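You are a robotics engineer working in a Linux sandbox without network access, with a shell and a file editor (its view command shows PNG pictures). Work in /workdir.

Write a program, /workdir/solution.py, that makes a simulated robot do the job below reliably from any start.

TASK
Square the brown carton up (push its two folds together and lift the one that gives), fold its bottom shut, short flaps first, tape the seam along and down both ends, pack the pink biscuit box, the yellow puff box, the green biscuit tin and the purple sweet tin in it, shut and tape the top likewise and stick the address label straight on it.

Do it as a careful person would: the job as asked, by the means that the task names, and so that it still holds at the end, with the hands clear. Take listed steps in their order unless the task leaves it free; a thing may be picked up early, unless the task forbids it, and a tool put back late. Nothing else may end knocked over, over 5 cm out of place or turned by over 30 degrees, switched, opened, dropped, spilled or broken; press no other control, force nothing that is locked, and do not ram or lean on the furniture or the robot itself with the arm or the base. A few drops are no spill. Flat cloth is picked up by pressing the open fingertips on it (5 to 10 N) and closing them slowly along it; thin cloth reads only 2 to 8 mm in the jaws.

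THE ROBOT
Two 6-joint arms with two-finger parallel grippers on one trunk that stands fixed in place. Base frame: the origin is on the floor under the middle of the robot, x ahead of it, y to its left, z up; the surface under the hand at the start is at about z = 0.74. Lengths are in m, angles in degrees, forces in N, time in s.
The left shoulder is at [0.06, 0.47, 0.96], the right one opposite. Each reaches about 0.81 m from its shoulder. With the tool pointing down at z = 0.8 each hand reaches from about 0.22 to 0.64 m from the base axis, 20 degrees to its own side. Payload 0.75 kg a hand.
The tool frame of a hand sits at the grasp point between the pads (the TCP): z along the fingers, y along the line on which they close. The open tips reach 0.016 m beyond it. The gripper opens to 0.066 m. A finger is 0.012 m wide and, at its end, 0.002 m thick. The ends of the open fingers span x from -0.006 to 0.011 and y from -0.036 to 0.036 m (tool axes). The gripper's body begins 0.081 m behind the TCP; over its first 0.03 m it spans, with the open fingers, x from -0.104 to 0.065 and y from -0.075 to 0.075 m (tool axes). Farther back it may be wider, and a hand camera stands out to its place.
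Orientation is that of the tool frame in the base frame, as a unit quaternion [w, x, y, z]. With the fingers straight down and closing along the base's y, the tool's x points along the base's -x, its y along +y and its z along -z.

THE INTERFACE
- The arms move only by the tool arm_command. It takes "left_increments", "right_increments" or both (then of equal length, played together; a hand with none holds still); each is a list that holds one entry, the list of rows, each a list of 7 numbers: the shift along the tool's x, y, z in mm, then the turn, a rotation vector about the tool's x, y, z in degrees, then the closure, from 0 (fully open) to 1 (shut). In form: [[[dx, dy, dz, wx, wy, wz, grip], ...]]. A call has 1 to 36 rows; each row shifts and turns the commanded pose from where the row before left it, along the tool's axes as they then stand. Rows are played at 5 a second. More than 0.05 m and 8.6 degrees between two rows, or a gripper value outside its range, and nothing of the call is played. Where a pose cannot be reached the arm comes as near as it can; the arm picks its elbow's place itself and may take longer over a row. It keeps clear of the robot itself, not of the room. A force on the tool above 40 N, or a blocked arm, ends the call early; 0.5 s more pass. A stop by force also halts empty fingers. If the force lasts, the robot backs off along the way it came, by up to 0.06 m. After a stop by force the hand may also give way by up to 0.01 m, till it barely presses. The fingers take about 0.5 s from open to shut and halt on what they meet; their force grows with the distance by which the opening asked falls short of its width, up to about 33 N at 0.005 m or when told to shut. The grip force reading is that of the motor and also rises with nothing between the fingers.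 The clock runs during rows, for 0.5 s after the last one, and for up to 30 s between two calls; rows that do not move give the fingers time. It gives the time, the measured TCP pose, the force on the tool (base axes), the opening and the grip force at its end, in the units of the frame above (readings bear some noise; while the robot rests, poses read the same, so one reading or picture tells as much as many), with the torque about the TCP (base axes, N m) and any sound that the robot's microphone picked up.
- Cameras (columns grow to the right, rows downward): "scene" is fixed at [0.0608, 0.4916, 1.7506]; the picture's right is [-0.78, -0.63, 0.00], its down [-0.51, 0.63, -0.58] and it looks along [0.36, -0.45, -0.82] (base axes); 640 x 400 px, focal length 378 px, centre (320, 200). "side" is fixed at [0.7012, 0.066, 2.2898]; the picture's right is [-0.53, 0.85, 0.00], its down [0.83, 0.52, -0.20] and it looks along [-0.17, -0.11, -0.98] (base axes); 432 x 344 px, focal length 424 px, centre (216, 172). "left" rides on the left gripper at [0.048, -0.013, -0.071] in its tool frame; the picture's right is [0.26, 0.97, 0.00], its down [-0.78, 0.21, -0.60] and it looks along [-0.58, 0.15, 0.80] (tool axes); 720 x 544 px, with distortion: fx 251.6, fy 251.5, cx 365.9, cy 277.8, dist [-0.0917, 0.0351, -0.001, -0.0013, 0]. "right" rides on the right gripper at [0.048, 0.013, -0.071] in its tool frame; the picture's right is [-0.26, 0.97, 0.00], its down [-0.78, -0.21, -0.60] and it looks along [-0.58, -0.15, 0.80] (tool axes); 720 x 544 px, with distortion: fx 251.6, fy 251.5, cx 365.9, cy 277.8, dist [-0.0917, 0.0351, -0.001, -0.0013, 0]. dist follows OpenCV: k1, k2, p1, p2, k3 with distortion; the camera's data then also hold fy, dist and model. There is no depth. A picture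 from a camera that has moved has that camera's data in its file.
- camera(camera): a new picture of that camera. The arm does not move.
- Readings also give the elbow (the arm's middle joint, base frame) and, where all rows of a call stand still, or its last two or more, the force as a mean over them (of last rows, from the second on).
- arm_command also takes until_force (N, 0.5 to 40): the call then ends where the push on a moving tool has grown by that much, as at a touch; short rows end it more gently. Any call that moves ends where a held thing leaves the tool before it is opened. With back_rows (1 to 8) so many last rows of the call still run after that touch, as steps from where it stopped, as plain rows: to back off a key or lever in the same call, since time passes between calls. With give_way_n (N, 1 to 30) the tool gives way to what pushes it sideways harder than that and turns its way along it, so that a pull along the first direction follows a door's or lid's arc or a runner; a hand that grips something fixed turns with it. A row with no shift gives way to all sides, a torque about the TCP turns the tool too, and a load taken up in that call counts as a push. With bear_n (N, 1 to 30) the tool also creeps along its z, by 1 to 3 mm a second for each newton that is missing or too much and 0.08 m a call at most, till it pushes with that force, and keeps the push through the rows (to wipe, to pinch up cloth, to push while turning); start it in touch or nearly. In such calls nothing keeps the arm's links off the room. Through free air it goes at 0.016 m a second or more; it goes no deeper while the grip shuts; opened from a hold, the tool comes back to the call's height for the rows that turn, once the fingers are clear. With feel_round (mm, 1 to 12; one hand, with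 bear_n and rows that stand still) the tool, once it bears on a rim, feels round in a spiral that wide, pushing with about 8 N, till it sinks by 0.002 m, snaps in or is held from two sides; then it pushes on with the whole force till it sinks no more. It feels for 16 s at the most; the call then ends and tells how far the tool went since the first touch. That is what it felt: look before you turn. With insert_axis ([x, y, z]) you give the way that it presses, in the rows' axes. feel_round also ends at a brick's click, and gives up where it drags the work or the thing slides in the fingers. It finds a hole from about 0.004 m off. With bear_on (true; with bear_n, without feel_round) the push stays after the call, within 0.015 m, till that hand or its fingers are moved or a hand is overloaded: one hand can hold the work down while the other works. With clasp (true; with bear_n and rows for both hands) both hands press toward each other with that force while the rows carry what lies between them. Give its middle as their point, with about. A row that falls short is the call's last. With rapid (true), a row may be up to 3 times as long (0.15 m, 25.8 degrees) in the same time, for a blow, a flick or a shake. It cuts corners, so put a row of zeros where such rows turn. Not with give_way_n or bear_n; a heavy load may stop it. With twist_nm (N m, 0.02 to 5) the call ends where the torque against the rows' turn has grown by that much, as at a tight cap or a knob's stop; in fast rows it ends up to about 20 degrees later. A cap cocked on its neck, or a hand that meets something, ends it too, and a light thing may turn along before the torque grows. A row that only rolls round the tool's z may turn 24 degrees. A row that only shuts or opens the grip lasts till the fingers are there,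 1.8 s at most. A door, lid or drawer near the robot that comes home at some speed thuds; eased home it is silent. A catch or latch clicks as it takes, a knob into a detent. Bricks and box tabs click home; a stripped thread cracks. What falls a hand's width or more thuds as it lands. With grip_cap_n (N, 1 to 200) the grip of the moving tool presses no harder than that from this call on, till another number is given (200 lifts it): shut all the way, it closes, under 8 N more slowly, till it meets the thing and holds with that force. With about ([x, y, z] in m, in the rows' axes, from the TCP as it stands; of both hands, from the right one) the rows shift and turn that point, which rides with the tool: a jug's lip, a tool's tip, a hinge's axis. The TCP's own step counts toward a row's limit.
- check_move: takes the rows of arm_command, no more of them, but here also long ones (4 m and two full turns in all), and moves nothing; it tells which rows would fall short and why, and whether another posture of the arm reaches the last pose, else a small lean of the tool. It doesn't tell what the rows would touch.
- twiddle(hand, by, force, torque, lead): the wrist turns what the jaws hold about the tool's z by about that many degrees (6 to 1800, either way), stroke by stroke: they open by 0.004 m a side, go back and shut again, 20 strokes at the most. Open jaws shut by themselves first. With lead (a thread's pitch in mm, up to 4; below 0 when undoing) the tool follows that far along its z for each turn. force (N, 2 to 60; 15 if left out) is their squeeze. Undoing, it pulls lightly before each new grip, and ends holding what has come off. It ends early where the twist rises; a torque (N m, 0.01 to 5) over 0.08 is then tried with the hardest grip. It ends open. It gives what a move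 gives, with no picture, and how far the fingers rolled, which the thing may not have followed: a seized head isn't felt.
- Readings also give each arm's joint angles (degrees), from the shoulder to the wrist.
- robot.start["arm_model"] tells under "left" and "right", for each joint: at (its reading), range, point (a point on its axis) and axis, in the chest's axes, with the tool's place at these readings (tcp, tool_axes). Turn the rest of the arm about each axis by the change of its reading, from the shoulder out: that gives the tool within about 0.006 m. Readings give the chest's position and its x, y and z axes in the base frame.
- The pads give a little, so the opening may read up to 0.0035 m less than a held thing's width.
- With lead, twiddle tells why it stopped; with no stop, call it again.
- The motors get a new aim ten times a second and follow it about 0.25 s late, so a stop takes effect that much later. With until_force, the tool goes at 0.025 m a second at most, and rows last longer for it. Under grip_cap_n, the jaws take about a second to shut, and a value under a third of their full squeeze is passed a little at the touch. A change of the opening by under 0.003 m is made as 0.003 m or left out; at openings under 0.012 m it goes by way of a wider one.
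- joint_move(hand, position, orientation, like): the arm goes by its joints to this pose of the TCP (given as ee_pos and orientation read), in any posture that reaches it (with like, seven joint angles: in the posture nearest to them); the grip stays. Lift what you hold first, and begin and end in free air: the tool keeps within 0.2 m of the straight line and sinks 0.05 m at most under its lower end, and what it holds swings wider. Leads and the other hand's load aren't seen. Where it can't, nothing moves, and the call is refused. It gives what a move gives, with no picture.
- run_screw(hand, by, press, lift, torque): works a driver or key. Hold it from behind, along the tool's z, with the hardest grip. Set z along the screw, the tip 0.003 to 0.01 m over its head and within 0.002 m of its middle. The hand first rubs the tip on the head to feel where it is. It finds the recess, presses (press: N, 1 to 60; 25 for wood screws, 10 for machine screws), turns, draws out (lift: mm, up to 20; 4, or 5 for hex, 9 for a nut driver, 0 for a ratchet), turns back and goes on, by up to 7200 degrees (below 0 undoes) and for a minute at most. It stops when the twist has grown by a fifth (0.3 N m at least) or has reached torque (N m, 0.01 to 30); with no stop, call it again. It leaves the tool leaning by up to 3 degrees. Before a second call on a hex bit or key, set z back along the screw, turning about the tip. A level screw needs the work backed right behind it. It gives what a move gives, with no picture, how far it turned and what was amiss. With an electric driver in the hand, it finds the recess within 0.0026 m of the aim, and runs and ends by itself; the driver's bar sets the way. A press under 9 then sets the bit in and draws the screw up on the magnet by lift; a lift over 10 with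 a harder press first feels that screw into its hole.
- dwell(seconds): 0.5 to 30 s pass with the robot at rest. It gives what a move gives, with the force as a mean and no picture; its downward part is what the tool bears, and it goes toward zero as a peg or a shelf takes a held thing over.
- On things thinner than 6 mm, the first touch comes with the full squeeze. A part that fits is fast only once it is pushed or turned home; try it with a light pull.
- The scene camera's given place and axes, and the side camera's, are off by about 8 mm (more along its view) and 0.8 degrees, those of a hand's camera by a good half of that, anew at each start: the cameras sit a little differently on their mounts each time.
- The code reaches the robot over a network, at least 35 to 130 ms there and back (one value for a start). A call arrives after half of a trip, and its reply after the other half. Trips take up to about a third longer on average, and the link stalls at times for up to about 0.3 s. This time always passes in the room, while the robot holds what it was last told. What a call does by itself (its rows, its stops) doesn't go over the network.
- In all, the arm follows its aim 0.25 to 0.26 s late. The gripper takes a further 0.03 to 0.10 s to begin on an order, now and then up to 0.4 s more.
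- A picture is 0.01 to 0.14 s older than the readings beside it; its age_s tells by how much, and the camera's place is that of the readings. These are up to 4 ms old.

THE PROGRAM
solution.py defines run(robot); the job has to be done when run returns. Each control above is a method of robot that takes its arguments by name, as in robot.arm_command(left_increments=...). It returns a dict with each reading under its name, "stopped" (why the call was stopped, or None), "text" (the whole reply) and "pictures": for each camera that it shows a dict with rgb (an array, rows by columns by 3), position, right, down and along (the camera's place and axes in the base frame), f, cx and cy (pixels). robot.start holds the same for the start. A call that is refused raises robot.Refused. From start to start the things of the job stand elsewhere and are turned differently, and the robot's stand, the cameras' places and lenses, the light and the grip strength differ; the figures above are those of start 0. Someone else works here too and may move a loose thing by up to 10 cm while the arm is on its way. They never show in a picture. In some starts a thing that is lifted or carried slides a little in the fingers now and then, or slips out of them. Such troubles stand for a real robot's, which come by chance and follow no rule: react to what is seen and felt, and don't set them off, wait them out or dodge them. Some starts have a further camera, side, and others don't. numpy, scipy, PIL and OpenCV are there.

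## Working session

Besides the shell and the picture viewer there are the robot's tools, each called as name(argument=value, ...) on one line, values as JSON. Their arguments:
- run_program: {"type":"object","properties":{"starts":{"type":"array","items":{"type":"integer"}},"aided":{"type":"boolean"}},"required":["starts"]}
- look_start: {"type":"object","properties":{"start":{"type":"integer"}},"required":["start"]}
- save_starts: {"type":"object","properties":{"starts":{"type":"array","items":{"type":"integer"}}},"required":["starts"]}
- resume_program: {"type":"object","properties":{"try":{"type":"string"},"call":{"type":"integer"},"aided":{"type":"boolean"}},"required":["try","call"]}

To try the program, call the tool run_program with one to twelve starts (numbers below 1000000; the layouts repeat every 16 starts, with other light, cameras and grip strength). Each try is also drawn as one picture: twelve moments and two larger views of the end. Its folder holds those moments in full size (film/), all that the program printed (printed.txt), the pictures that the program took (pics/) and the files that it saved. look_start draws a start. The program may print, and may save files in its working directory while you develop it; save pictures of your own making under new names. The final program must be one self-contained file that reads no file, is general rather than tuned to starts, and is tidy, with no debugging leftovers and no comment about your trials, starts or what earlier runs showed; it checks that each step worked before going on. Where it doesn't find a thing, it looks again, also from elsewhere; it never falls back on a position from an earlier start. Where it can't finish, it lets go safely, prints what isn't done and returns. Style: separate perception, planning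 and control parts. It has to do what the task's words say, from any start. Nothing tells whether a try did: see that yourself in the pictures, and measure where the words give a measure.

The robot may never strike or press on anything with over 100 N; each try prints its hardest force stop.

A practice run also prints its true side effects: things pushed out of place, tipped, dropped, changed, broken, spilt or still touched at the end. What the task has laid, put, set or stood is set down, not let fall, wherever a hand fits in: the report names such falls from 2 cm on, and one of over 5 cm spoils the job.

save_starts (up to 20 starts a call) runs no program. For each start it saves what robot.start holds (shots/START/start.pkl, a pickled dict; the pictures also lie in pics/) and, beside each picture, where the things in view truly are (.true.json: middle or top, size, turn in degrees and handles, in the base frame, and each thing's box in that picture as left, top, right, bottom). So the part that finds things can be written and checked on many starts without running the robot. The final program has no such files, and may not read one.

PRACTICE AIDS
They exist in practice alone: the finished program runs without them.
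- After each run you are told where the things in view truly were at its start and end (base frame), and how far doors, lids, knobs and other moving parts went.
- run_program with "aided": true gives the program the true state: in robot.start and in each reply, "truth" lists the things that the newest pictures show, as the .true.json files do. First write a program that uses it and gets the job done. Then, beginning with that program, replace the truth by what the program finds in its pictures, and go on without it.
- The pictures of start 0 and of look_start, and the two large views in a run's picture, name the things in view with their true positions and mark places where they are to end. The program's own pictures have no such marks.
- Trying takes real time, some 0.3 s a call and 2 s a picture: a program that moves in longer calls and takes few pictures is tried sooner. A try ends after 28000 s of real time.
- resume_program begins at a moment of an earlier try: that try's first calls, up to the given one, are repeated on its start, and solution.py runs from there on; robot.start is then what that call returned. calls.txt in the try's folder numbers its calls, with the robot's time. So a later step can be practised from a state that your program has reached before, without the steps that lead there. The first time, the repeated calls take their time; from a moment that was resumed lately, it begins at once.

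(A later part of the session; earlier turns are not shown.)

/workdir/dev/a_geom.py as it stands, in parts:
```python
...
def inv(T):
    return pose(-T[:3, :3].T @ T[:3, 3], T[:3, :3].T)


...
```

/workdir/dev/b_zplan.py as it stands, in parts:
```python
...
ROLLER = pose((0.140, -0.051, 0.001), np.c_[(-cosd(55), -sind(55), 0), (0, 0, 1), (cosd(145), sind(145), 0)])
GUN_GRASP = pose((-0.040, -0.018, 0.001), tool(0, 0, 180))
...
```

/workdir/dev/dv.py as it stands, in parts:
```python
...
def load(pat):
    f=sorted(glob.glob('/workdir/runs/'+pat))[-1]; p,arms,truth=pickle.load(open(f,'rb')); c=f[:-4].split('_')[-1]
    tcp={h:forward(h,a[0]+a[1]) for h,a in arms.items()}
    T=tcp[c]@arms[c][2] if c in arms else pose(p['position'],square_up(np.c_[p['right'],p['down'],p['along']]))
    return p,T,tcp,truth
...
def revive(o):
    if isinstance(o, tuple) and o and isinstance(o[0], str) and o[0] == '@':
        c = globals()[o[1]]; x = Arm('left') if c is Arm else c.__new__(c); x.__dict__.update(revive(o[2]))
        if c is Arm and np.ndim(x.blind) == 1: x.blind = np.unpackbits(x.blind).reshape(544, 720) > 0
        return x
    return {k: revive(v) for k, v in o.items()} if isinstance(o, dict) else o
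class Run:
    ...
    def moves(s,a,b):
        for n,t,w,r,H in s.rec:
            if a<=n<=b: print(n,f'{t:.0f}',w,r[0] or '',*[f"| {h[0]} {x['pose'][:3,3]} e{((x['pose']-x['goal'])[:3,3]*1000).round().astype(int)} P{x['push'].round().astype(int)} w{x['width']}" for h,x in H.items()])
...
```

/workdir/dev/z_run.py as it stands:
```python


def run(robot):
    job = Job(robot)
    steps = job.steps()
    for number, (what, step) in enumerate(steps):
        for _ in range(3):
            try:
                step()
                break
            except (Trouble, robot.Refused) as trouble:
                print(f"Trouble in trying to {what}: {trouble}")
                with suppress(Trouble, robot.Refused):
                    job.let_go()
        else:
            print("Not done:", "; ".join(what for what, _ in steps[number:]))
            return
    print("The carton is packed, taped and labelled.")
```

```bash
cd /workdir/dev; for s in 0 4; do echo "--- $s"; W=170 ./lg 091_start$s | sed -n '/== 6/,/TROUBLE/p' | head -40 | grep -v thing | tr -d '\n' | sed 's/heard: //g' | cut -c1-1900; echo; done; python3 - <<'E'
exec(open('/workdir/dev/dv.py').read())
Run('091_start1').moves(145,149); Run('091_start4').moves(154,157)
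E
```

```text
--- 0
== 6 tape the bottom > tape_seam call 225 t=335 carton [228, 229] ('bottom up', [0.419, -0.028], [47, 2, 46, 47, 95, 95]) (319, 2, 100) 0.2s | mid [ 0.42 -0.026 0.864] yaw 47.0 tilt 90 bbf=45 fbf=45 lbf=96 lw=88 rbf=9 carton [235] ('bottom up', [0.419, -0.028], [48, 2, 90, 90, 95, 95]) (146, 0, 50) 0.1s | mid [ 0.42 -0.026 0.864] yaw 47.0 tilt 90 bbf=90 fbf=90 lbf=96 lw=88 rbf=96  > take_gun call 235 t=343 > run_tape call 247 t=368 ! 252 375.7 rip ! 253 378.2 rip, rip ! 255 383.8 rip ! 256 385.3 rip ! 257 387.6 rip ! 260 396.1 rip ! 261 398.5 rip, rip ! 268 413.9 snap > put_gun_back call 271 t=421 > seam_is_taped call 277 t=438 tape 280 #############################################################################################............ tape 280 ......# tape 283 ############################################################################################????????????? tape 283 ####### tape 286 ?????##?#####################################################################################............ tape 286 ##..... tape 290 ..........................################################??????????????????????????????????????????????? tape 290 ....... TROUBLE 290 the tape does not cover the seam and both ends [('tape_seam', 1507), ('require', 1231)]== 6 tape the bottom > tape_seam call 299 t=472 carton [302, 303] ('bottom up', [0.424, -0.02], [45, 2, 88, 86, 95, 95]) (367, 3, 100) 0.3s | mid [ 0.426 -0.018 0.864] yaw 45.0 tilt 90 bbf=90 btf~2 fbf=90 lbf=96 lw=88 carton [309] ('bottom up', [0.429, -0.025], [45, 2, 90, 90, 95, 95]) (151, 0, 50) 0.1s | mid [ 0.429 -0.022 0.864] yaw 45.0 tilt 90 bbf=90 btf~2 fbf=90 lbf=96 lw=88 rbf= > take_gun call 309 t=482 > run_tape call 321 t=506 ! 326 514.1 rip ! 327 516.5 rip, rip ! 329 522.2 rip ! 330 523.6 rip ! 331 525.8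 rip

--- 4
== 6 tape the bottom > tape_seam call 281 t=402 carton [284, 285] ('bottom up', [0.426, -0.029], [48, 4, 46, 45, 95, 95]) (297, 9, 100) 0.2s | mid [ 0.428 -0.028 0.864] yaw 48.0 tilt 90 bbf=45 fbf=45 lbf=95 lw=87 rbf= carton [291] ('bottom up', [0.426, -0.028], [48, 3, 90, 90, 95, 95]) (160, 0, 50) 0.1s | mid [ 0.428 -0.029 0.864] yaw 48.0 tilt 90 bbf=89 fbf=90 lbf=95 lw=87 rbf=97  > take_gun call 291 t=410 > run_tape call 303 t=435 ! 308 442.5 rip ! 309 445.0 rip ! 313 454.2 rip ! 319 470.8 snap > put_gun_back call 327 t=487 > seam_is_taped call 333 t=504 tape 336 ......................................................................................................... tape 336 ??????? tape 339 ######.....................................##########################################.................... tape 339 ....... tape 342 ?..?...................................................################################################## tape 342 ####### tape 346 ????..........#######.......................###...#...........###......##############???????????????????? tape 346 ??????? TROUBLE 346 the tape does not cover the seam and both ends [('tape_seam', 1507), ('require', 1231)]== 6 tape the bottom > tape_seam call 355 t=538 carton [358, 359] ('bottom up', [0.413, 0.097], [42, 2, 54, 53, 95, 95]) (229, 17, 100) 0.2s | mid [0.417 0.096 0.864] yaw 42.0 tilt 90 bbf=53 fbf=53 lbf=94 lw=87 rbf=97 carton [365] ('bottom up', [0.415, 0.097], [42, 3, 90, 90, 95, 95]) (163, 0, 50) 0.1s | mid [0.416 0.096 0.864] yaw 42.0 tilt 90 bbf=90 fbf=90 lbf=94 lw=88 rbf=97  > take_gun call 365 t=548 > run_tape call 377 t=573 TROUBLE 377 the right hand cannot work from [ 0.558 -0.062 1.144] [('run_tape', 1562), ('approach', 1180), ('travel', 1169), ('posture_for', 678)]== 6 tape the bottomgave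 upend 391 602.0 mid [0.418 0.094 0.864] yaw 42.0 tilt 90 bbf=53 fbf=53 lbf=94 lw=88 rbf~97 

145 201 ('bend', 1368)  | l [0.43  0.161 0.758] e[-3 -1  0] P[  0 -15  -2] w0.0658 | r [ 0.426 -0.229  0.782] e[-5  7 -3] P[ 0 15 -1] w0.0181
146 202 ('bend', 1368)  | l [0.43  0.161 0.758] e[-3 -1  0] P[  0 -15  -2] w0.0658 | r [ 0.426 -0.224  0.802] e[-5  6 -3] P[ 0 15 -2] w0.0182
147 203 ('bend', 1368)  | l [0.43  0.161 0.758] e[-2 -1  0] P[  0 -11  -2] w0.0658 | r [ 0.427 -0.22   0.812] e[-5  5 -2] P[ 0 11 -2] w0.0187
148 205 ('bend', 1368)  | l [0.43  0.16  0.758] e[-2 -2  0] P[ 0 -7 -2] w0.0659 | r [ 0.429 -0.19   0.86 ] e[-3  4  0] P[ 0  7 -2] w0.0194
149 206 ('bend', 1368) stopped in row 5 (left hand): the force on the tool passed its limit at 40 N (the readings are from after the stop); the commanded pose is now the measured one | l [0.433 0.151 0.758] e[0 0 0] P[ 0 -6 -2] w0.066 | r [ 0.427 -0.213  0.859] e[0 0 0] P[ 0  6 -3] w0.0198
154 212 ('bend', 1368)  | l [0.428 0.151 0.756] e[-2 -4  0] P[  0 -15  -2] w0.0659 | r [ 0.42  -0.233  0.803] e[-5  3 -2] P[ 0 15 -2] w0.0181
155 213 ('bend', 1368)  | l [0.429 0.151 0.756] e[-2 -4  0] P[  0 -11  -2] w0.0659 | r [ 0.42  -0.23   0.813] e[-5  3 -2] P[ 0 11 -2] w0.0189
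156 215 ('bend', 1368)  | l [0.429 0.151 0.756] e[-2 -4  0] P[ 0 -7 -2] w0.0659 | r [ 0.424 -0.201  0.859] e[-1  1 -1] P[ 0  7 -2] w0.0194
157 218 ('bend', 1368) stopped in row 10 (left hand): the force on the tool passed its limit at 40 N (the readings are from after the stop); the commanded pose is now the measured one | l [0.437 0.1   0.757] e[0 0 0] P[ 0 -6 -2] w0.0659 | r [ 0.43  -0.262  0.86 ] e[0 0 0] P[ 0  6 -3] w0.02
```

```bash
cd /workdir/dev; cat >> dv.py <<'E'
def taping(pat,k=0):
    R=Run(pat); L=open(R.d+'log.txt').read().split('\n'); st=[int(l.split('call')[1].split()[0]) for l in L if '> run_tape' in l][k]
    heard={int(l.split()[1]):l.split('heard: ')[1] for l in L if 'heard' in l}
    c=revive(pickle.load(open(R.d+f'state_{st:03d}.pkl','rb'))[2]).carton; out=[]
    for n,t,w,_,H in R.rec:
        if st+3<n<st+24 and w[0]=='run_tape':
            if 'right' in H:
                P,G=(inv(c.rim)@H['right'][k]@inv(GUN_GRASP)@ROLLER for k in ('pose','goal')); out.append(f"{n} {(P[:3,3]*1000).round().astype(int)} e{((P-G)[:3,3]*1000).round().astype(int)} p{-np.degrees(np.arctan2(P[2,0],P[1,0])):.0f} w{H['right']['width']*1000:.1f} {heard.get(n,'')}")
            else: out.append(f"{n} L e{((inv(c.rim)@H['left']['pose']-inv(c.rim)@H['left']['goal'])[:3,3]*1000).round().astype(int)}")
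    print(pat,' | '.join(out).replace('[ ','[').replace('  ',' '))
E
python3 - <<'E'
exec(open('/workdir/dev/dv.py').read())
for p in ('091_start0','091_start4','091_start9'): taping(p)
E
```

```text
091_start0 251 [ -3 -135 -40] e[-3 -2 -8] p-72 w21.7 | 252 [ 0 -122 -42] e[ 0  3 -10] p-70 w21.7 rip | 253 [ 2 -118 -11] e[2 7 -9] p-63 w22.0 rip, rip | 254 [ 5 -92 17] e[5 24 1] p-46 w21.7 | 255 [ 2 -95 14] e[2 11 1] p-36 w21.7 rip | 256 [ 0 -82 14] e[0 13 1] p-31 w21.7 rip | 257 [-1 -39 14] e[-1 11 0] p-25 w21.7 rip | 258 L e[0 0 1] | 259 L e[-1 2 2] | 260 [0 21 14] e[0 11 0] p-25 w21.7 rip | 261 [-2 69 14] e[-2 9 0] p-19 w21.7 rip, rip | 262 [-4 95 13] e[-4 5 -1] p2 w21.7 | 263 [-5 117 11] e[-5 9 -2] p24 w21.7 | 264 [-8 148 -9] e[-8 14 -14] p20 w21.7 | 265 [-2 134 -9] e[-2 3 -5] p20 w21.7 | 266 [ 1 116 -15] e[ 1 -8 -11] p19 w23.0 | 267 [ 1 116 -38] e[ 1 -9 -10] p19 w23.0 | 268 [ 3 116 -38] e[3 -9 -9] p-3 w23.0 snap | 269 [-2 157 -34] e[-2 2 -6] p-1 w23.2 | 270 L e[0 2 -4]
091_start4 307 [ -1 -133 -40] e[-1 -1 -8] p-72 w21.9 | 308 [ 1 -119 -42] e[ 1  6 -10] p-70 w22.4 rip | 309 [ 0 -113 -11] e[0 11 -9] p-63 w22.7 rip | 310 [ 4 -104  16] e[4 12 0] p-45 w22.7 | 311 [ -2 -107  2] e[-2 -2 -10] p-34 w22.7 | 312 [ -7 -107  -8] e[-7 -12 -20] p-28 w22.7 | 313 [-9 -79 -17] e[-9 -29 -18] p-21 w25.4 rip | 314 L e[-7 -2 7] | 315 L e[-7 0 1] | 316 [-7 -10 -17] e[-7 -20 -17] p-22 w23.0 | 317 [-6 23 -16] e[-6 -37 -16] p-16 w25.9 | 318 [-8 103 -10] e[-8 13 -10] p0 w26.7 | 319 [-7 123 -10] e[-7 15 -11] p22 w24.6 snap | 320 [-4 141 -5] e[-4 6 0] p23 w24.0 | 321 [ 2 130 -3] e[2 -1 6] p23 w23.8 | 322 [8 85 -1] e[ 8 -40  8] p24 w23.5 | 323 [9 79 -9] e[ 9 -45 25] p28 w24.0 | 324 [12 75 -3] e[12 -49 31] p7 w24.8 | 325 [ 6 136 -9] e[ 6 -18 19] p5 w25.9 | 326 L e[0 1 -4]
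091_start9 248 [ 0 -134 -39] e[0 -1 -7] p-72 w21.6 | 249 [ 2 -123 -41] e[2 1 -9] p-70 w21.6 rip | 250 [ 5 -117  -8] e[5 7 -6] p-63 w22.1 rip | 251 [ 5 -94 19] e[5 22 2] p-46 w21.6 | 252 [ 3 -94 17] e[3 11 4] p-36 w21.6 rip | 253 [ 3 -83 16] e[3 12 4] p-31 w21.6 rip | 254 [ 1 -39 16] e[1 11 -1] p-25 w21.6 rip | 255 L e[-1 -1 0] | 256 L e[-1 1 2] | 257 [-2 25 16] e[-2 15 0] p-26 w21.6 rip | 258 [-1 68 16] e[-1 8 0] p-19 w21.6 rip, rip | 259 [-3 97 14] e[-3 7 -2] p2 w21.6 rip | 260 [-4 117 12] e[-4 9 -2] p24 w21.6 rip | 261 [-6 147 -8] e[-6 13 -14] p20 w21.6 | 262 [ 0 133 -8] e[0 3 -4] p21 w21.6 | 263 [ 3 114 -13] e[ 3 -11 -10] p19 w23.5 rip | 264 [ 3 113 -37] e[ 3 -12 -9] p19 w23.2 rip | 265 [ 4 113 -35] e[ 4 -12 -7] p-2 w23.5 snap | 266 [-2 156 -33] e[-2 1 -5] p-1 w23.0 | 267 L e[-1 1 -3]
```

```bash
cd /workdir/dev; ls -la; wc -l a_geom.py b_vision.py b_zplan.py c_control.py d_job.py z_run.py; cat mk
```

```text
total 8348
drwxr-xr-x 2 agent agent    4096 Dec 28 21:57 .
drwxr-xr-x 9 agent agent    4096 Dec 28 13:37 ..
-rw-r--r-- 1 agent agent    5730 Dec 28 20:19 a_geom.py
-rw-r--r-- 1 agent agent   20944 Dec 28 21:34 b_vision.py
-rw-r--r-- 1 agent agent   12819 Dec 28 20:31 b_zplan.py
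-rw-r--r-- 1 agent agent    2592 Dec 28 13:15 base0.py
-rw-r--r-- 1 agent agent   13035 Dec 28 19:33 c_control.py
-rw-r--r-- 1 agent agent 3544281 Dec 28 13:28 cal.pkl
-rw-r--r-- 1 agent agent    1424 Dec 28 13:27 cal0.py
-rw-r--r-- 1 agent agent    3922 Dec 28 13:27 cal1.py
-rw-r--r-- 1 agent agent    2294 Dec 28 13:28 cal2.py
-rw-r--r-- 1 agent agent    1985 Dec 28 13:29 cal3.py
-rw-r--r-- 1 agent agent 4704518 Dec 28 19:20 cals.pkl
-rw-r--r-- 1 agent agent   31961 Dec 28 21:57 d_job.py
-rw-r--r-- 1 agent agent    1308 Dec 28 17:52 dry.py
-rw-r--r-- 1 agent agent    4447 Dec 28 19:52 dry2.py
-rw-r--r-- 1 agent agent    5805 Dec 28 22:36 dv.py
-rw-r--r-- 1 agent agent     795 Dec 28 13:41 e1.py
-rw-r--r-- 1 agent agent    3551 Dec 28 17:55 e10.py
-rw-r--r-- 1 agent agent    3375 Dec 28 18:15 e11.py
-rw-r--r-- 1 agent agent    1332 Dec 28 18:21 e12.py
-rw-r--r-- 1 agent agent    1867 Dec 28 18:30 e13.py
-rw-r--r-- 1 agent agent    2274 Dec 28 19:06 e14.py
-rw-r--r-- 1 agent agent    1409 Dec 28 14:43 e2.py
-rw-r--r-- 1 agent agent     914 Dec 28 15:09 e3.py
-rw-r--r-- 1 agent agent    2604 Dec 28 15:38 e4.py
-rw-r--r-- 1 agent agent    1331 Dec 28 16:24 e5.py
-rw-r--r-- 1 agent agent    2487 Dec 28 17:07 e6.py
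-rw-r--r-- 1 agent agent     865 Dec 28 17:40 e7.py
-rw-r--r-- 1 agent agent    2024 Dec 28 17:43 e8.py
-rw-r--r-- 1 agent agent    2862 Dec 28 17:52 e9.py
-rw-r--r-- 1 agent agent     906 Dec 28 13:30 fr.py
-rw-r--r-- 1 agent agent    1028 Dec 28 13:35 fr2.py
-rw-r--r-- 1 agent agent     583 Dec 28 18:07 gs.txt
-rw-r--r-- 1 agent agent    7729 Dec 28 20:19 harness.py
-rwxr-xr-x 1 agent agent     186 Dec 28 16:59 last
-rwxr-xr-x 1 agent agent     298 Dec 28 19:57 lg
-rwxr-xr-x 1 agent agent     427 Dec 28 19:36 mk
-rw-r--r-- 1 agent agent    1248 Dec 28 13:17 mont.py
-rw-r--r-- 1 agent agent      92 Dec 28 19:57 mv.py
-rw-r--r-- 1 agent agent    3689 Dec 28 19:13 old_d_task.txt
-rw-r--r-- 1 agent agent    5259 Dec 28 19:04 old_harness.txt
-rwxr-xr-x 1 agent agent     652 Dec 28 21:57 sm
-rw-r--r-- 1 agent agent     545 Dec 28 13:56 stiff.py
-rw-r--r-- 1 agent agent      92 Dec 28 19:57 t.py
-rw-r--r-- 1 agent agent    1572 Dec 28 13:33 t1.py
-rw-r--r-- 1 agent agent     303 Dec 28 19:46 t2.py
-rw-r--r-- 1 agent agent     545 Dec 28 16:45 t3.py
-rw-r--r-- 1 agent agent    2631 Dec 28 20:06 x1.py
-rw-r--r-- 1 agent agent    2534 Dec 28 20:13 x2.py
-rw-r--r-- 1 agent agent     577 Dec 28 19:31 z_run.py
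  193 a_geom.py
  435 b_vision.py
  289 b_zplan.py
  285 c_control.py
  561 d_job.py
   18 z_run.py
 1781 total
#!/bin/bash
# ./mk 'python lines' : dev build ; ./mk final : final build
cd /workdir/dev
if [ "$1" = final ]; then cat a_geom.py b_vision.py b_zplan.py c_control.py d_job.py z_run.py > ../solution.py
else cat a_geom.py b_vision.py b_zplan.py c_control.py d_job.py z_run.py harness.py > ../solution.py; if [ -f "$1" ]; then cat $1 >> ../solution.py; else echo "$1" >> ../solution.py; fi; fi
python3 -m py_compile ../solution.py
```

```bash
cd /workdir/dev; cat a_geom.py; cat c_control.py
```

```text
from contextlib import suppress
from functools import partial
from itertools import cycle

import numpy as np
import cv2
from scipy.ndimage import map_coordinates
from scipy.optimize import least_squares
from scipy.spatial.transform import Rotation

# ======================================================================
# Geometry and kinematics
# ======================================================================

X, Y, Z = np.eye(3)
SIDE = {"left": 1, "right": -1}
TABLE = 0.74
JOINT_RANGE = np.array([[-175, 175], [-104, 70], [2, 178], [-175, 175], [-105, 126], [-175, 175]], float)
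UPPER_ARM, UPPER_ARM_BEND = np.hypot(0.3, 0.06), np.arctan2(0.06, 0.3)
FOREARM, HAND_LENGTH = 0.3, 0.2
TIP = 0.016


class Trouble(Exception):
    """A step of the job cannot be done or did not work."""


def unit(v):
    v = np.asarray(v, float)
    return v / np.linalg.norm(v)


def sind(deg):
    return np.sin(np.radians(deg))


def cosd(deg):
    return np.cos(np.radians(deg))


def wrap(deg, period=360.0):
    return (deg + period / 2) % period - period / 2


def heading(v):
    return np.degrees(np.arctan2(v[1], v[0]))


def rot_x(deg):
    c, s = cosd(deg), sind(deg)
    return np.array([[1, 0, 0], [0, c, -s], [0, s, c]])


def rot_y(deg):
    c, s = cosd(deg), sind(deg)
    return np.array([[c, 0, s], [0, 1, 0], [-s, 0, c]])


def rot_z(deg):
    c, s = cosd(deg), sind(deg)
    return np.array([[c, -s, 0], [s, c, 0], [0, 0, 1]])


def rot_vec(degrees):
    return cv2.Rodrigues(np.radians(np.asarray(degrees, float)))[0]


def turn_of(R):
    """Rotation vector of a matrix, in degrees."""
    return np.degrees(Rotation.from_matrix(R).as_rotvec())


def pose(p=(0, 0, 0), R=None):
    T = np.eye(4)
    T[:3, 3] = p
    if R is not None:
        T[:3, :3] = R
    return T


def flat_pose(x, y, yaw, z=TABLE):
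    return pose((x, y, z), rot_z(yaw))


def small_pose(v):
    """Pose from a shift in mm and a rotation vector in degrees."""
    return pose(np.asarray(v[:3]) / 1000, rot_vec(v[3:6]))


def inv(T):
    return pose(-T[:3, :3].T @ T[:3, 3], T[:3, :3].T)


def at(T, points):
    return np.asarray(points, float) @ T[:3, :3].T + T[:3, 3]


def shifted(T, d):
    return pose(T[:3, 3] + np.asarray(d, float), T[:3, :3])


def about(point, R):
    """The motion that turns by R about a point."""
    point = np.asarray(point, float)
    return pose(point - R @ point, R)


def blend(A, B, t):
    R = A[:3, :3] @ rot_vec(turn_of(A[:3, :3].T @ B[:3, :3]) * t)
    return pose(A[:3, 3] * (1 - t) + B[:3, 3] * t, R)


def square_up(R):
    u, _, v = np.linalg.svd(R)
    return u @ v


def tool(azimuth, tilt, roll=0.0):
    """Fingers leaning by tilt from straight down toward azimuth; at roll 0 the camera is on the low side."""
    return rot_z(azimuth) @ rot_y(180 - tilt) @ rot_z(roll)


def tip_pose(point, R):
    """The tool pose that has the middle of the fingertips at a point."""
    return pose(np.asarray(point, float) - TIP * R[:, 2], R)


def shoulder(hand):
    return np.array([0.06, 0.47 * SIDE[hand], 0.96])


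def arm_frames(hand, q):
    """Shoulder, elbow, wrist and TCP, and the frame after each joint."""
    s = SIDE[hand]
    R1 = rot_z(-s * q[0])
    R2 = R1 @ rot_y(q[1])
    R3 = R2 @ rot_y(q[2])
    R4 = R3 @ rot_z(-s * q[3])
    R5 = R4 @ rot_y(q[4])
    R6 = R5 @ rot_z(-s * q[5])
    elbow = shoulder(hand) + R2 @ (0.06, 0, 0.3)
    wrist = elbow + FOREARM * R3[:, 2]
    return (shoulder(hand), elbow, wrist, wrist + HAND_LENGTH * R6[:, 2]), (R1, R2, R3, R4, R5, R6)


def forward(hand, q):
    points, frames = arm_frames(hand, q)
    return pose(points[3], frames[5])


def inverse(hand, T, near=None):
    """Joint angles for a tool pose (the wrist posture closest to near), or None if it is too far."""
    s, R = SIDE[hand], T[:3, :3]
    w = T[:3, 3] - HAND_LENGTH * R[:, 2] - shoulder(hand)
    c = (w @ w - UPPER_ARM ** 2 - FOREARM ** 2) / (2 * UPPER_ARM * FOREARM)
    if abs(c) > 1:
        return None
    bend = np.arccos(c)
    lean = np.arctan2(np.hypot(w[0], w[1]), w[2]) - np.arctan2(FOREARM * np.sin(bend), UPPER_ARM + FOREARM * c)
    swing, lift, elbow = heading(w), np.degrees(lean - UPPER_ARM_BEND), np.degrees(bend + UPPER_ARM_BEND)
    M = (rot_z(swing) @ rot_y(lift + elbow)).T @ R
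    pitch = np.degrees(np.arccos(np.clip(M[2, 2], -1, 1)))
    found = [np.array([-s * swing, lift, elbow, -s * heading(k * M[:2, 2]), k * pitch,
                       -s * heading((-k * M[2, 0], k * M[2, 1]))]) for k in (1, -1)]
    return found[0] if near is None else min(found, key=lambda q: np.abs(q - near).sum())


def room_in_joints(q, offsets=0.0):
    """Degrees to the nearest joint limit; a nearly straight elbow counts as one."""
    if q is None:
        return -90.0
    q = q - offsets
    return float(min(np.min(q - JOINT_RANGE[:, 0]), np.min(JOINT_RANGE[:, 1] - q), q[2] - 18))


def jacobian(hand, q):
    (p0, p1, p2, p3), R = arm_frames(hand, q)
    s = SIDE[hand]
    axes = np.array([-s * R[0][:, 2], R[1][:, 1], R[2][:, 1], -s * R[3][:, 2], R[4][:, 1], -s * R[5][:, 2]])
    return np.vstack([np.cross(axes, p3 - np.array([p0, p0, p1, p2, p2, p2])).T, axes.T])


def gravity_torques(hand, q, load):
    """Joint torques from the arm's weight and a load (mass, place in the tool frame)."""
    (p0, p1, p2, p3), R = arm_frames(hand, q)
    J = jacobian(hand, q)
    masses = [(0.8, (p0 + p1) / 2 + 0.05 * R[1][:, 2], 2), (0.7, (p1 + p2) / 2, 3),
              (0.75, p2 + R[5] @ (-0.01, 0, 0.09), 6), (load[0], p3 + R[5] @ load[1], 6)]
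    torques = np.zeros(6)
    for mass, centre, joints in masses:
        weight = -9.81 * mass * Z
        torques[:joints] += (J.T @ np.r_[weight, np.cross(centre - p3, weight)])[:joints]
    return torques


# ======================================================================
# Control
# ======================================================================

ROW_TIME, ROW_SHIFT, ROW_TURN, CALL_ROWS = 0.2, 0.042, 7.0, 36
FULL_OPENING = 0.066
JOINT_GIVE = np.array([0.9, 0.14, 0.15, 0.55, 0.55, 1.0])     # degrees per N m
JOINT_PLAY = np.array([0.06, 0.27, 0.27, 0.1, 0.17, 0.12])    # degrees, from friction
PLAY_PER_TORQUE = np.array([0, 0.06, 0, 0, 0, 0])
NO_LOAD = (0.0, np.zeros(3))
NOTHING = np.zeros((0, 3))
OPEN, SHUT = 0.0, 1.0
FINGERTIP = np.array((0.0025, 0, 0.017))


def closure(opening):
    return float(np.clip(1 - opening / FULL_OPENING, 0, 1))


def camera_mount(hand):
    s = SIDE[hand]
    axes = [[0.256 * s, -0.776, -0.5763], [0.9666, 0.2063 * s, 0.152 * s], [0.001 * s, -0.596, 0.803]]
    return pose((0.048, -0.0133 * s, -0.0707), square_up(np.array(axes)))


class Arm:
    """One arm: its calibration, its last readings and the command that it holds."""

    def __init__(self, hand):
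        self.hand = hand
        self.offsets = np.zeros(6)
        self.mount = camera_mount(hand)
        self.cast = np.zeros(2)
        self.blind = np.False_
        self.read = None
        self.aim = None
        self.command = None
        self.synced = False
        self.lean = np.zeros(6)
        self.grip = OPEN
        self.load = NO_LOAD
        self.held = NOTHING
        self.push = np.zeros(3)
        self.push_point = FINGERTIP
        self.width = FULL_OPENING

    def take_readings(self, reply):
        joints = np.array(reply[self.hand + "_joint angles"], float)[[0, 1, 3, 4, 5, 6]]
        J = jacobian(self.hand, joints)[:3]
        miss = np.array(reply[self.hand + "_ee_pos"]) - forward(self.hand, joints)[:3, 3]
        self.read = joints + np.degrees(J.T @ np.linalg.solve(J @ J.T + 0.01 * np.eye(3), miss))
        self.width = reply[self.hand + "_width"]

    @property
    def joints(self):
        return self.read + self.offsets

    @property
    def pose(self):
        return forward(self.hand, self.joints)

    @property
    def goal(self):
        return forward(self.hand, self.aim)

    @property
    def outline(self):
        return np.vstack([HAND_OUTLINE, self.held])

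    def command_for(self, q, lean):
        """The pose to command so that the soft joints come to rest at q."""
        torques = gravity_torques(self.hand, q, self.load)
        play = JOINT_PLAY + PLAY_PER_TORQUE * np.abs(torques)
        lever = forward(self.hand, q)[:3, :3] @ self.push_point
        torques = torques - jacobian(self.hand, q).T @ np.r_[self.push, np.cross(lever, self.push)]
        return forward(self.hand, q - self.offsets - JOINT_GIVE * torques + play * lean)

    def joints_along(self, poses):
        q, path = self.aim, []
        for T in poses:
            q = inverse(self.hand, T, q)
            if room_in_joints(q, self.offsets) < 0:
                raise Trouble(f"the {self.hand} hand cannot reach {np.round(T[:3, 3], 3)}")
            path.append(q)
        return path


def row_between(A, B, grip):
    D = inv(A) @ B
    return [*(D[:3, 3] * 1000).tolist(), *turn_of(D[:3, :3]).tolist(), float(grip)]


def rows_needed(A, B, speed):
    """How many rows the step takes at a speed in m/s; turns are slowed in proportion."""
    step = min(ROW_SHIFT, speed * ROW_TIME)
    turn = min(ROW_TURN, 1.5 + 250 * step)
    return max(np.linalg.norm(B[:3, 3] - A[:3, 3]) / step, np.linalg.norm(turn_of(A[:3, :3].T @ B[:3, :3])) / turn)


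def joint_rows(hand, route):
    rows = []
    for start, end in zip(route, route[1:]):
        poses = [forward(hand, q) for q in np.linspace(start, end, 9)]
        count = int(8 * max(rows_needed(A, B, 1.0) for A, B in zip(poses, poses[1:]))) + 1
        rows += list(np.linspace(start, end, count + 1)[1:])
    return rows


class Body:
    """Both arms and the link to the robot."""

    def __init__(self, robot):
        self.robot = robot
        self.arms = {hand: Arm(hand) for hand in SIDE}
        self.obstacles = {}
        self.heard = ""
        self.note(robot.start)

    def note(self, reply):
        self.heard += "".join(line for line in reply.get("text", "").splitlines() if line.startswith("heard"))
        for arm in self.arms.values():
            arm.take_readings(reply)
        return reply

    def other(self, hand):
        return self.arms["left" if hand == "right" else "right"]

    def views(self, *hands):
        self.play({hand: [self.arms[hand].aim] for hand in hands})
        return [View(self.robot.camera(camera=hand)["pictures"][hand], self.arms[hand],
                     [at(self.other(hand).pose, HAND_OUTLINE)]) for hand in hands]

    def place(self, hand, T):
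        """Go to a pose by a joint move, after which the commanded pose is known exactly."""
        arm = self.arms[hand]
        q = inverse(hand, T, arm.joints)
        lean = np.clip((q - arm.joints) / 0.3, -1, 1)
        command = arm.command_for(q, lean)
        x, y, z, w = Rotation.from_matrix(command[:3, :3]).as_quat()
        like = np.insert(q - arm.offsets, 2, 0.0)
        self.note(self.robot.joint_move(hand=hand, position=command[:3, 3].tolist(),
                                        orientation=[w, x, y, z], like=like.tolist()))
        arm.aim, arm.lean, arm.command, arm.synced = q, lean, command, True

    def resync(self, *hands):
        """In free air, renew the commanded pose of hands that were stopped."""
        for hand in hands:
            if not self.arms[hand].synced:
                self.place(hand, self.arms[hand].goal)

    def play(self, paths, grips=None, **options):
        """Play joint paths, one entry a row."""
        count = max(len(path) for path in paths.values())
        steps = {}
        for hand, path in paths.items():
            arm = self.arms[hand]
            grip = (grips or {}).get(hand, arm.grip)
            grip = [grip] * count if np.isscalar(grip) else list(grip) + [grip[-1]] * count
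            q, lean, steps[hand] = arm.aim, arm.lean, []
            for i in range(count):
                ahead = path[min(i, len(path) - 1)]
                lean, q = np.clip(lean + (ahead - q) / 0.15, -1, 1), ahead
                steps[hand].append((q, lean, arm.command_for(q, lean), grip[i]))
        while any(steps.values()):
            steps = self.split_long_rows(steps)
            count = len(next(iter(steps.values())))
            size = int(np.ceil(count / np.ceil(count / CALL_ROWS)))
            stopped, done = self.send({hand: s[:size] for hand, s in steps.items()}, options)
            if stopped and not self.only_card_gave_way(stopped):
                raise Trouble(stopped)
            steps = {hand: s[done:] for hand, s in steps.items()}

    def only_card_gave_way(self, stopped):
        """A flap that folds away between the fingers is reported like a lost load."""
        return "left the tool" in stopped and not any(len(arm.held) for arm in self.arms.values())

    def split_long_rows(self, steps):
        before = {hand: (arm.aim, arm.lean, arm.command, arm.grip) for hand, arm in self.arms.items()}
        result = {hand: [] for hand in steps}
        for row in zip(*steps.values()):
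            pairs = {hand: (before[hand], step) for hand, step in zip(steps, row)}
            parts = int(max(rows_needed(a[2], b[2], 1.0) for a, b in pairs.values()) / 1.17) + 1
            for hand, (a, b) in pairs.items():
                for t in np.arange(1, parts + 1) / parts:
                    result[hand].append((a[0] + (b[0] - a[0]) * t, b[1], blend(a[2], b[2], t), b[3]))
                before[hand] = b
        return result

    def send(self, steps, options):
        rows = {}
        for hand, part in steps.items():
            commands = [self.arms[hand].command] + [step[2] for step in part]
            rows[hand + "_increments"] = [[row_between(A, step[2], step[3]) for A, step in zip(commands, part)]]
        reply = self.note(self.robot.arm_command(**rows, **options))
        stopped = reply["stopped"] or ("out of reach" if "out of reach" in reply["text"] else None)
        done = len(part)
        digits = stopped.split("row ")[1].split()[0].strip(":,;") if "row " in (stopped or "") else ""
        if digits.isdigit():
            done = int(np.clip(int(digits), 1, done))
        for hand, part in steps.items():
            arm = self.arms[hand]
            if stopped:
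                self.follow_stop(arm, part, done - 1, stopped)
            else:
                arm.aim, arm.lean, arm.command, arm.grip = part[-1]
        return stopped, done

    def follow_stop(self, arm, part, row, why):
        """Work out where a stop has left the commanded pose."""
        measured = forward(arm.hand, arm.read)
        arm.grip, arm.lean = part[row][3], part[row][1]
        if "row's line" in why:
            line = [arm.command] + [step[2] for step in part]
            along = [blend(line[row], line[row + 1], t) for t in np.linspace(-2, 1, 61)]
            arm.command = min(along, key=lambda T: np.linalg.norm(T[:3, 3] - measured[:3, 3]))
        else:
            arm.command = arm.command_for(arm.joints, 0) if "left the tool" in why else measured
        arm.aim, arm.synced = arm.joints, False

    def move(self, speed, grips=None, **waypoints):
        """Straight tool moves through waypoints; with both hands the waypoints are passed together."""
        waypoints = {hand: [w] if isinstance(w, np.ndarray) else list(w) for hand, w in waypoints.items()}
        last = {hand: self.arms[hand].goal for hand in waypoints}
        legs = [{hand: w[min(i, len(w) - 1)] for hand, w in waypoints.items()}
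                for i in range(max(len(w) for w in waypoints.values()))]
        ends = [last] + legs
        lengths = [max(1e-6, *(rows_needed(a[h], b[h], speed) for h in a)) for a, b in zip(ends, legs)]
        lengths = [np.ceil(n) if n > 1.5 else n for n in lengths]
        marks = np.r_[0, np.cumsum(lengths)]
        poses = {hand: [] for hand in waypoints}
        for s in np.linspace(0, marks[-1], max(1, int(np.ceil(marks[-1] - 1e-3))) + 1)[1:]:
            i = min(len(legs) - 1, int(np.searchsorted(marks, s) - 1))
            for hand in poses:
                poses[hand].append(blend(ends[i][hand], legs[i][hand], (s - marks[i]) / lengths[i]))
        paths = {hand: self.arms[hand].joints_along(p) for hand, p in poses.items()}
        self.play(paths, grips)

    def swing(self, grips=None, **routes):
        """Free moves through joint waypoints."""
        paths = {hand: joint_rows(hand, [self.arms[hand].aim, *route]) for hand, route in routes.items()}
        self.play(paths, grips)

    def travel(self, grips=None, **targets):
        """Go round all obstacles to joint angles, or to the first of some poses that are to be passed next."""
        self.resync(*targets)
        now = {hand: arm.aim for hand, arm in self.arms.items()}
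        routes = {}
        for hand, target in targets.items():
            arm, other = self.arms[hand], self.other(hand)
            end = posture_for(hand, target, arm.aim, arm.offsets) if isinstance(target, list) else target
            obstacles = [*self.obstacles.values(), Obstacle(forward(other.hand, now[other.hand]), other.outline)]
            routes[hand] = find_route(hand, arm.outline, arm.aim, end, obstacles)
            now[hand] = end
        if len(routes) == 2 and pass_freely({hand: [self.arms[hand].aim, *route] for hand, route in routes.items()}):
            return self.swing(grips, **routes)
        for hand, route in routes.items():
            self.swing(grips, **{hand: route})

    def approach(self, speed, grips=None, **ways):
        """Travel to the first pose of each way and move through the second; the rest only choose the posture."""
        self.travel(grips, **ways)
        self.move(speed, **{hand: way[1] for hand, way in ways.items()})

    def press(self, **forces):
        """Set the force with which hands bear on what they touch in the next moves."""
        for hand, force in forces.items():
            self.arms[hand].push = np.zeros(3) + force

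    def hold(self, rows=1, cap=None, **grips):
        """Stand still and work the fingers."""
        self.play({hand: [self.arms[hand].aim] * rows for hand in grips}, grips, **({"grip_cap_n": cap} if cap else {}))

    def feel_down(self, *hands):
        """Lower hands step by step till they meet a surface. Returns how far each has sunk."""
        start = {hand: self.arms[hand].goal[2, 3] for hand in hands}
        moving = list(hands)
        for _ in range(9):
            before = {hand: self.arms[hand].pose[2, 3] for hand in moving}
            self.move(0.02, **{hand: shifted(self.arms[hand].goal, -0.0025 * Z) for hand in moving})
            moving = [hand for hand in moving if before[hand] - self.arms[hand].pose[2, 3] > 0.0011]
            if not moving:
                return {hand: start[hand] - self.arms[hand].pose[2, 3] for hand in hands}
        raise Trouble("the fingertips meet nothing")
```

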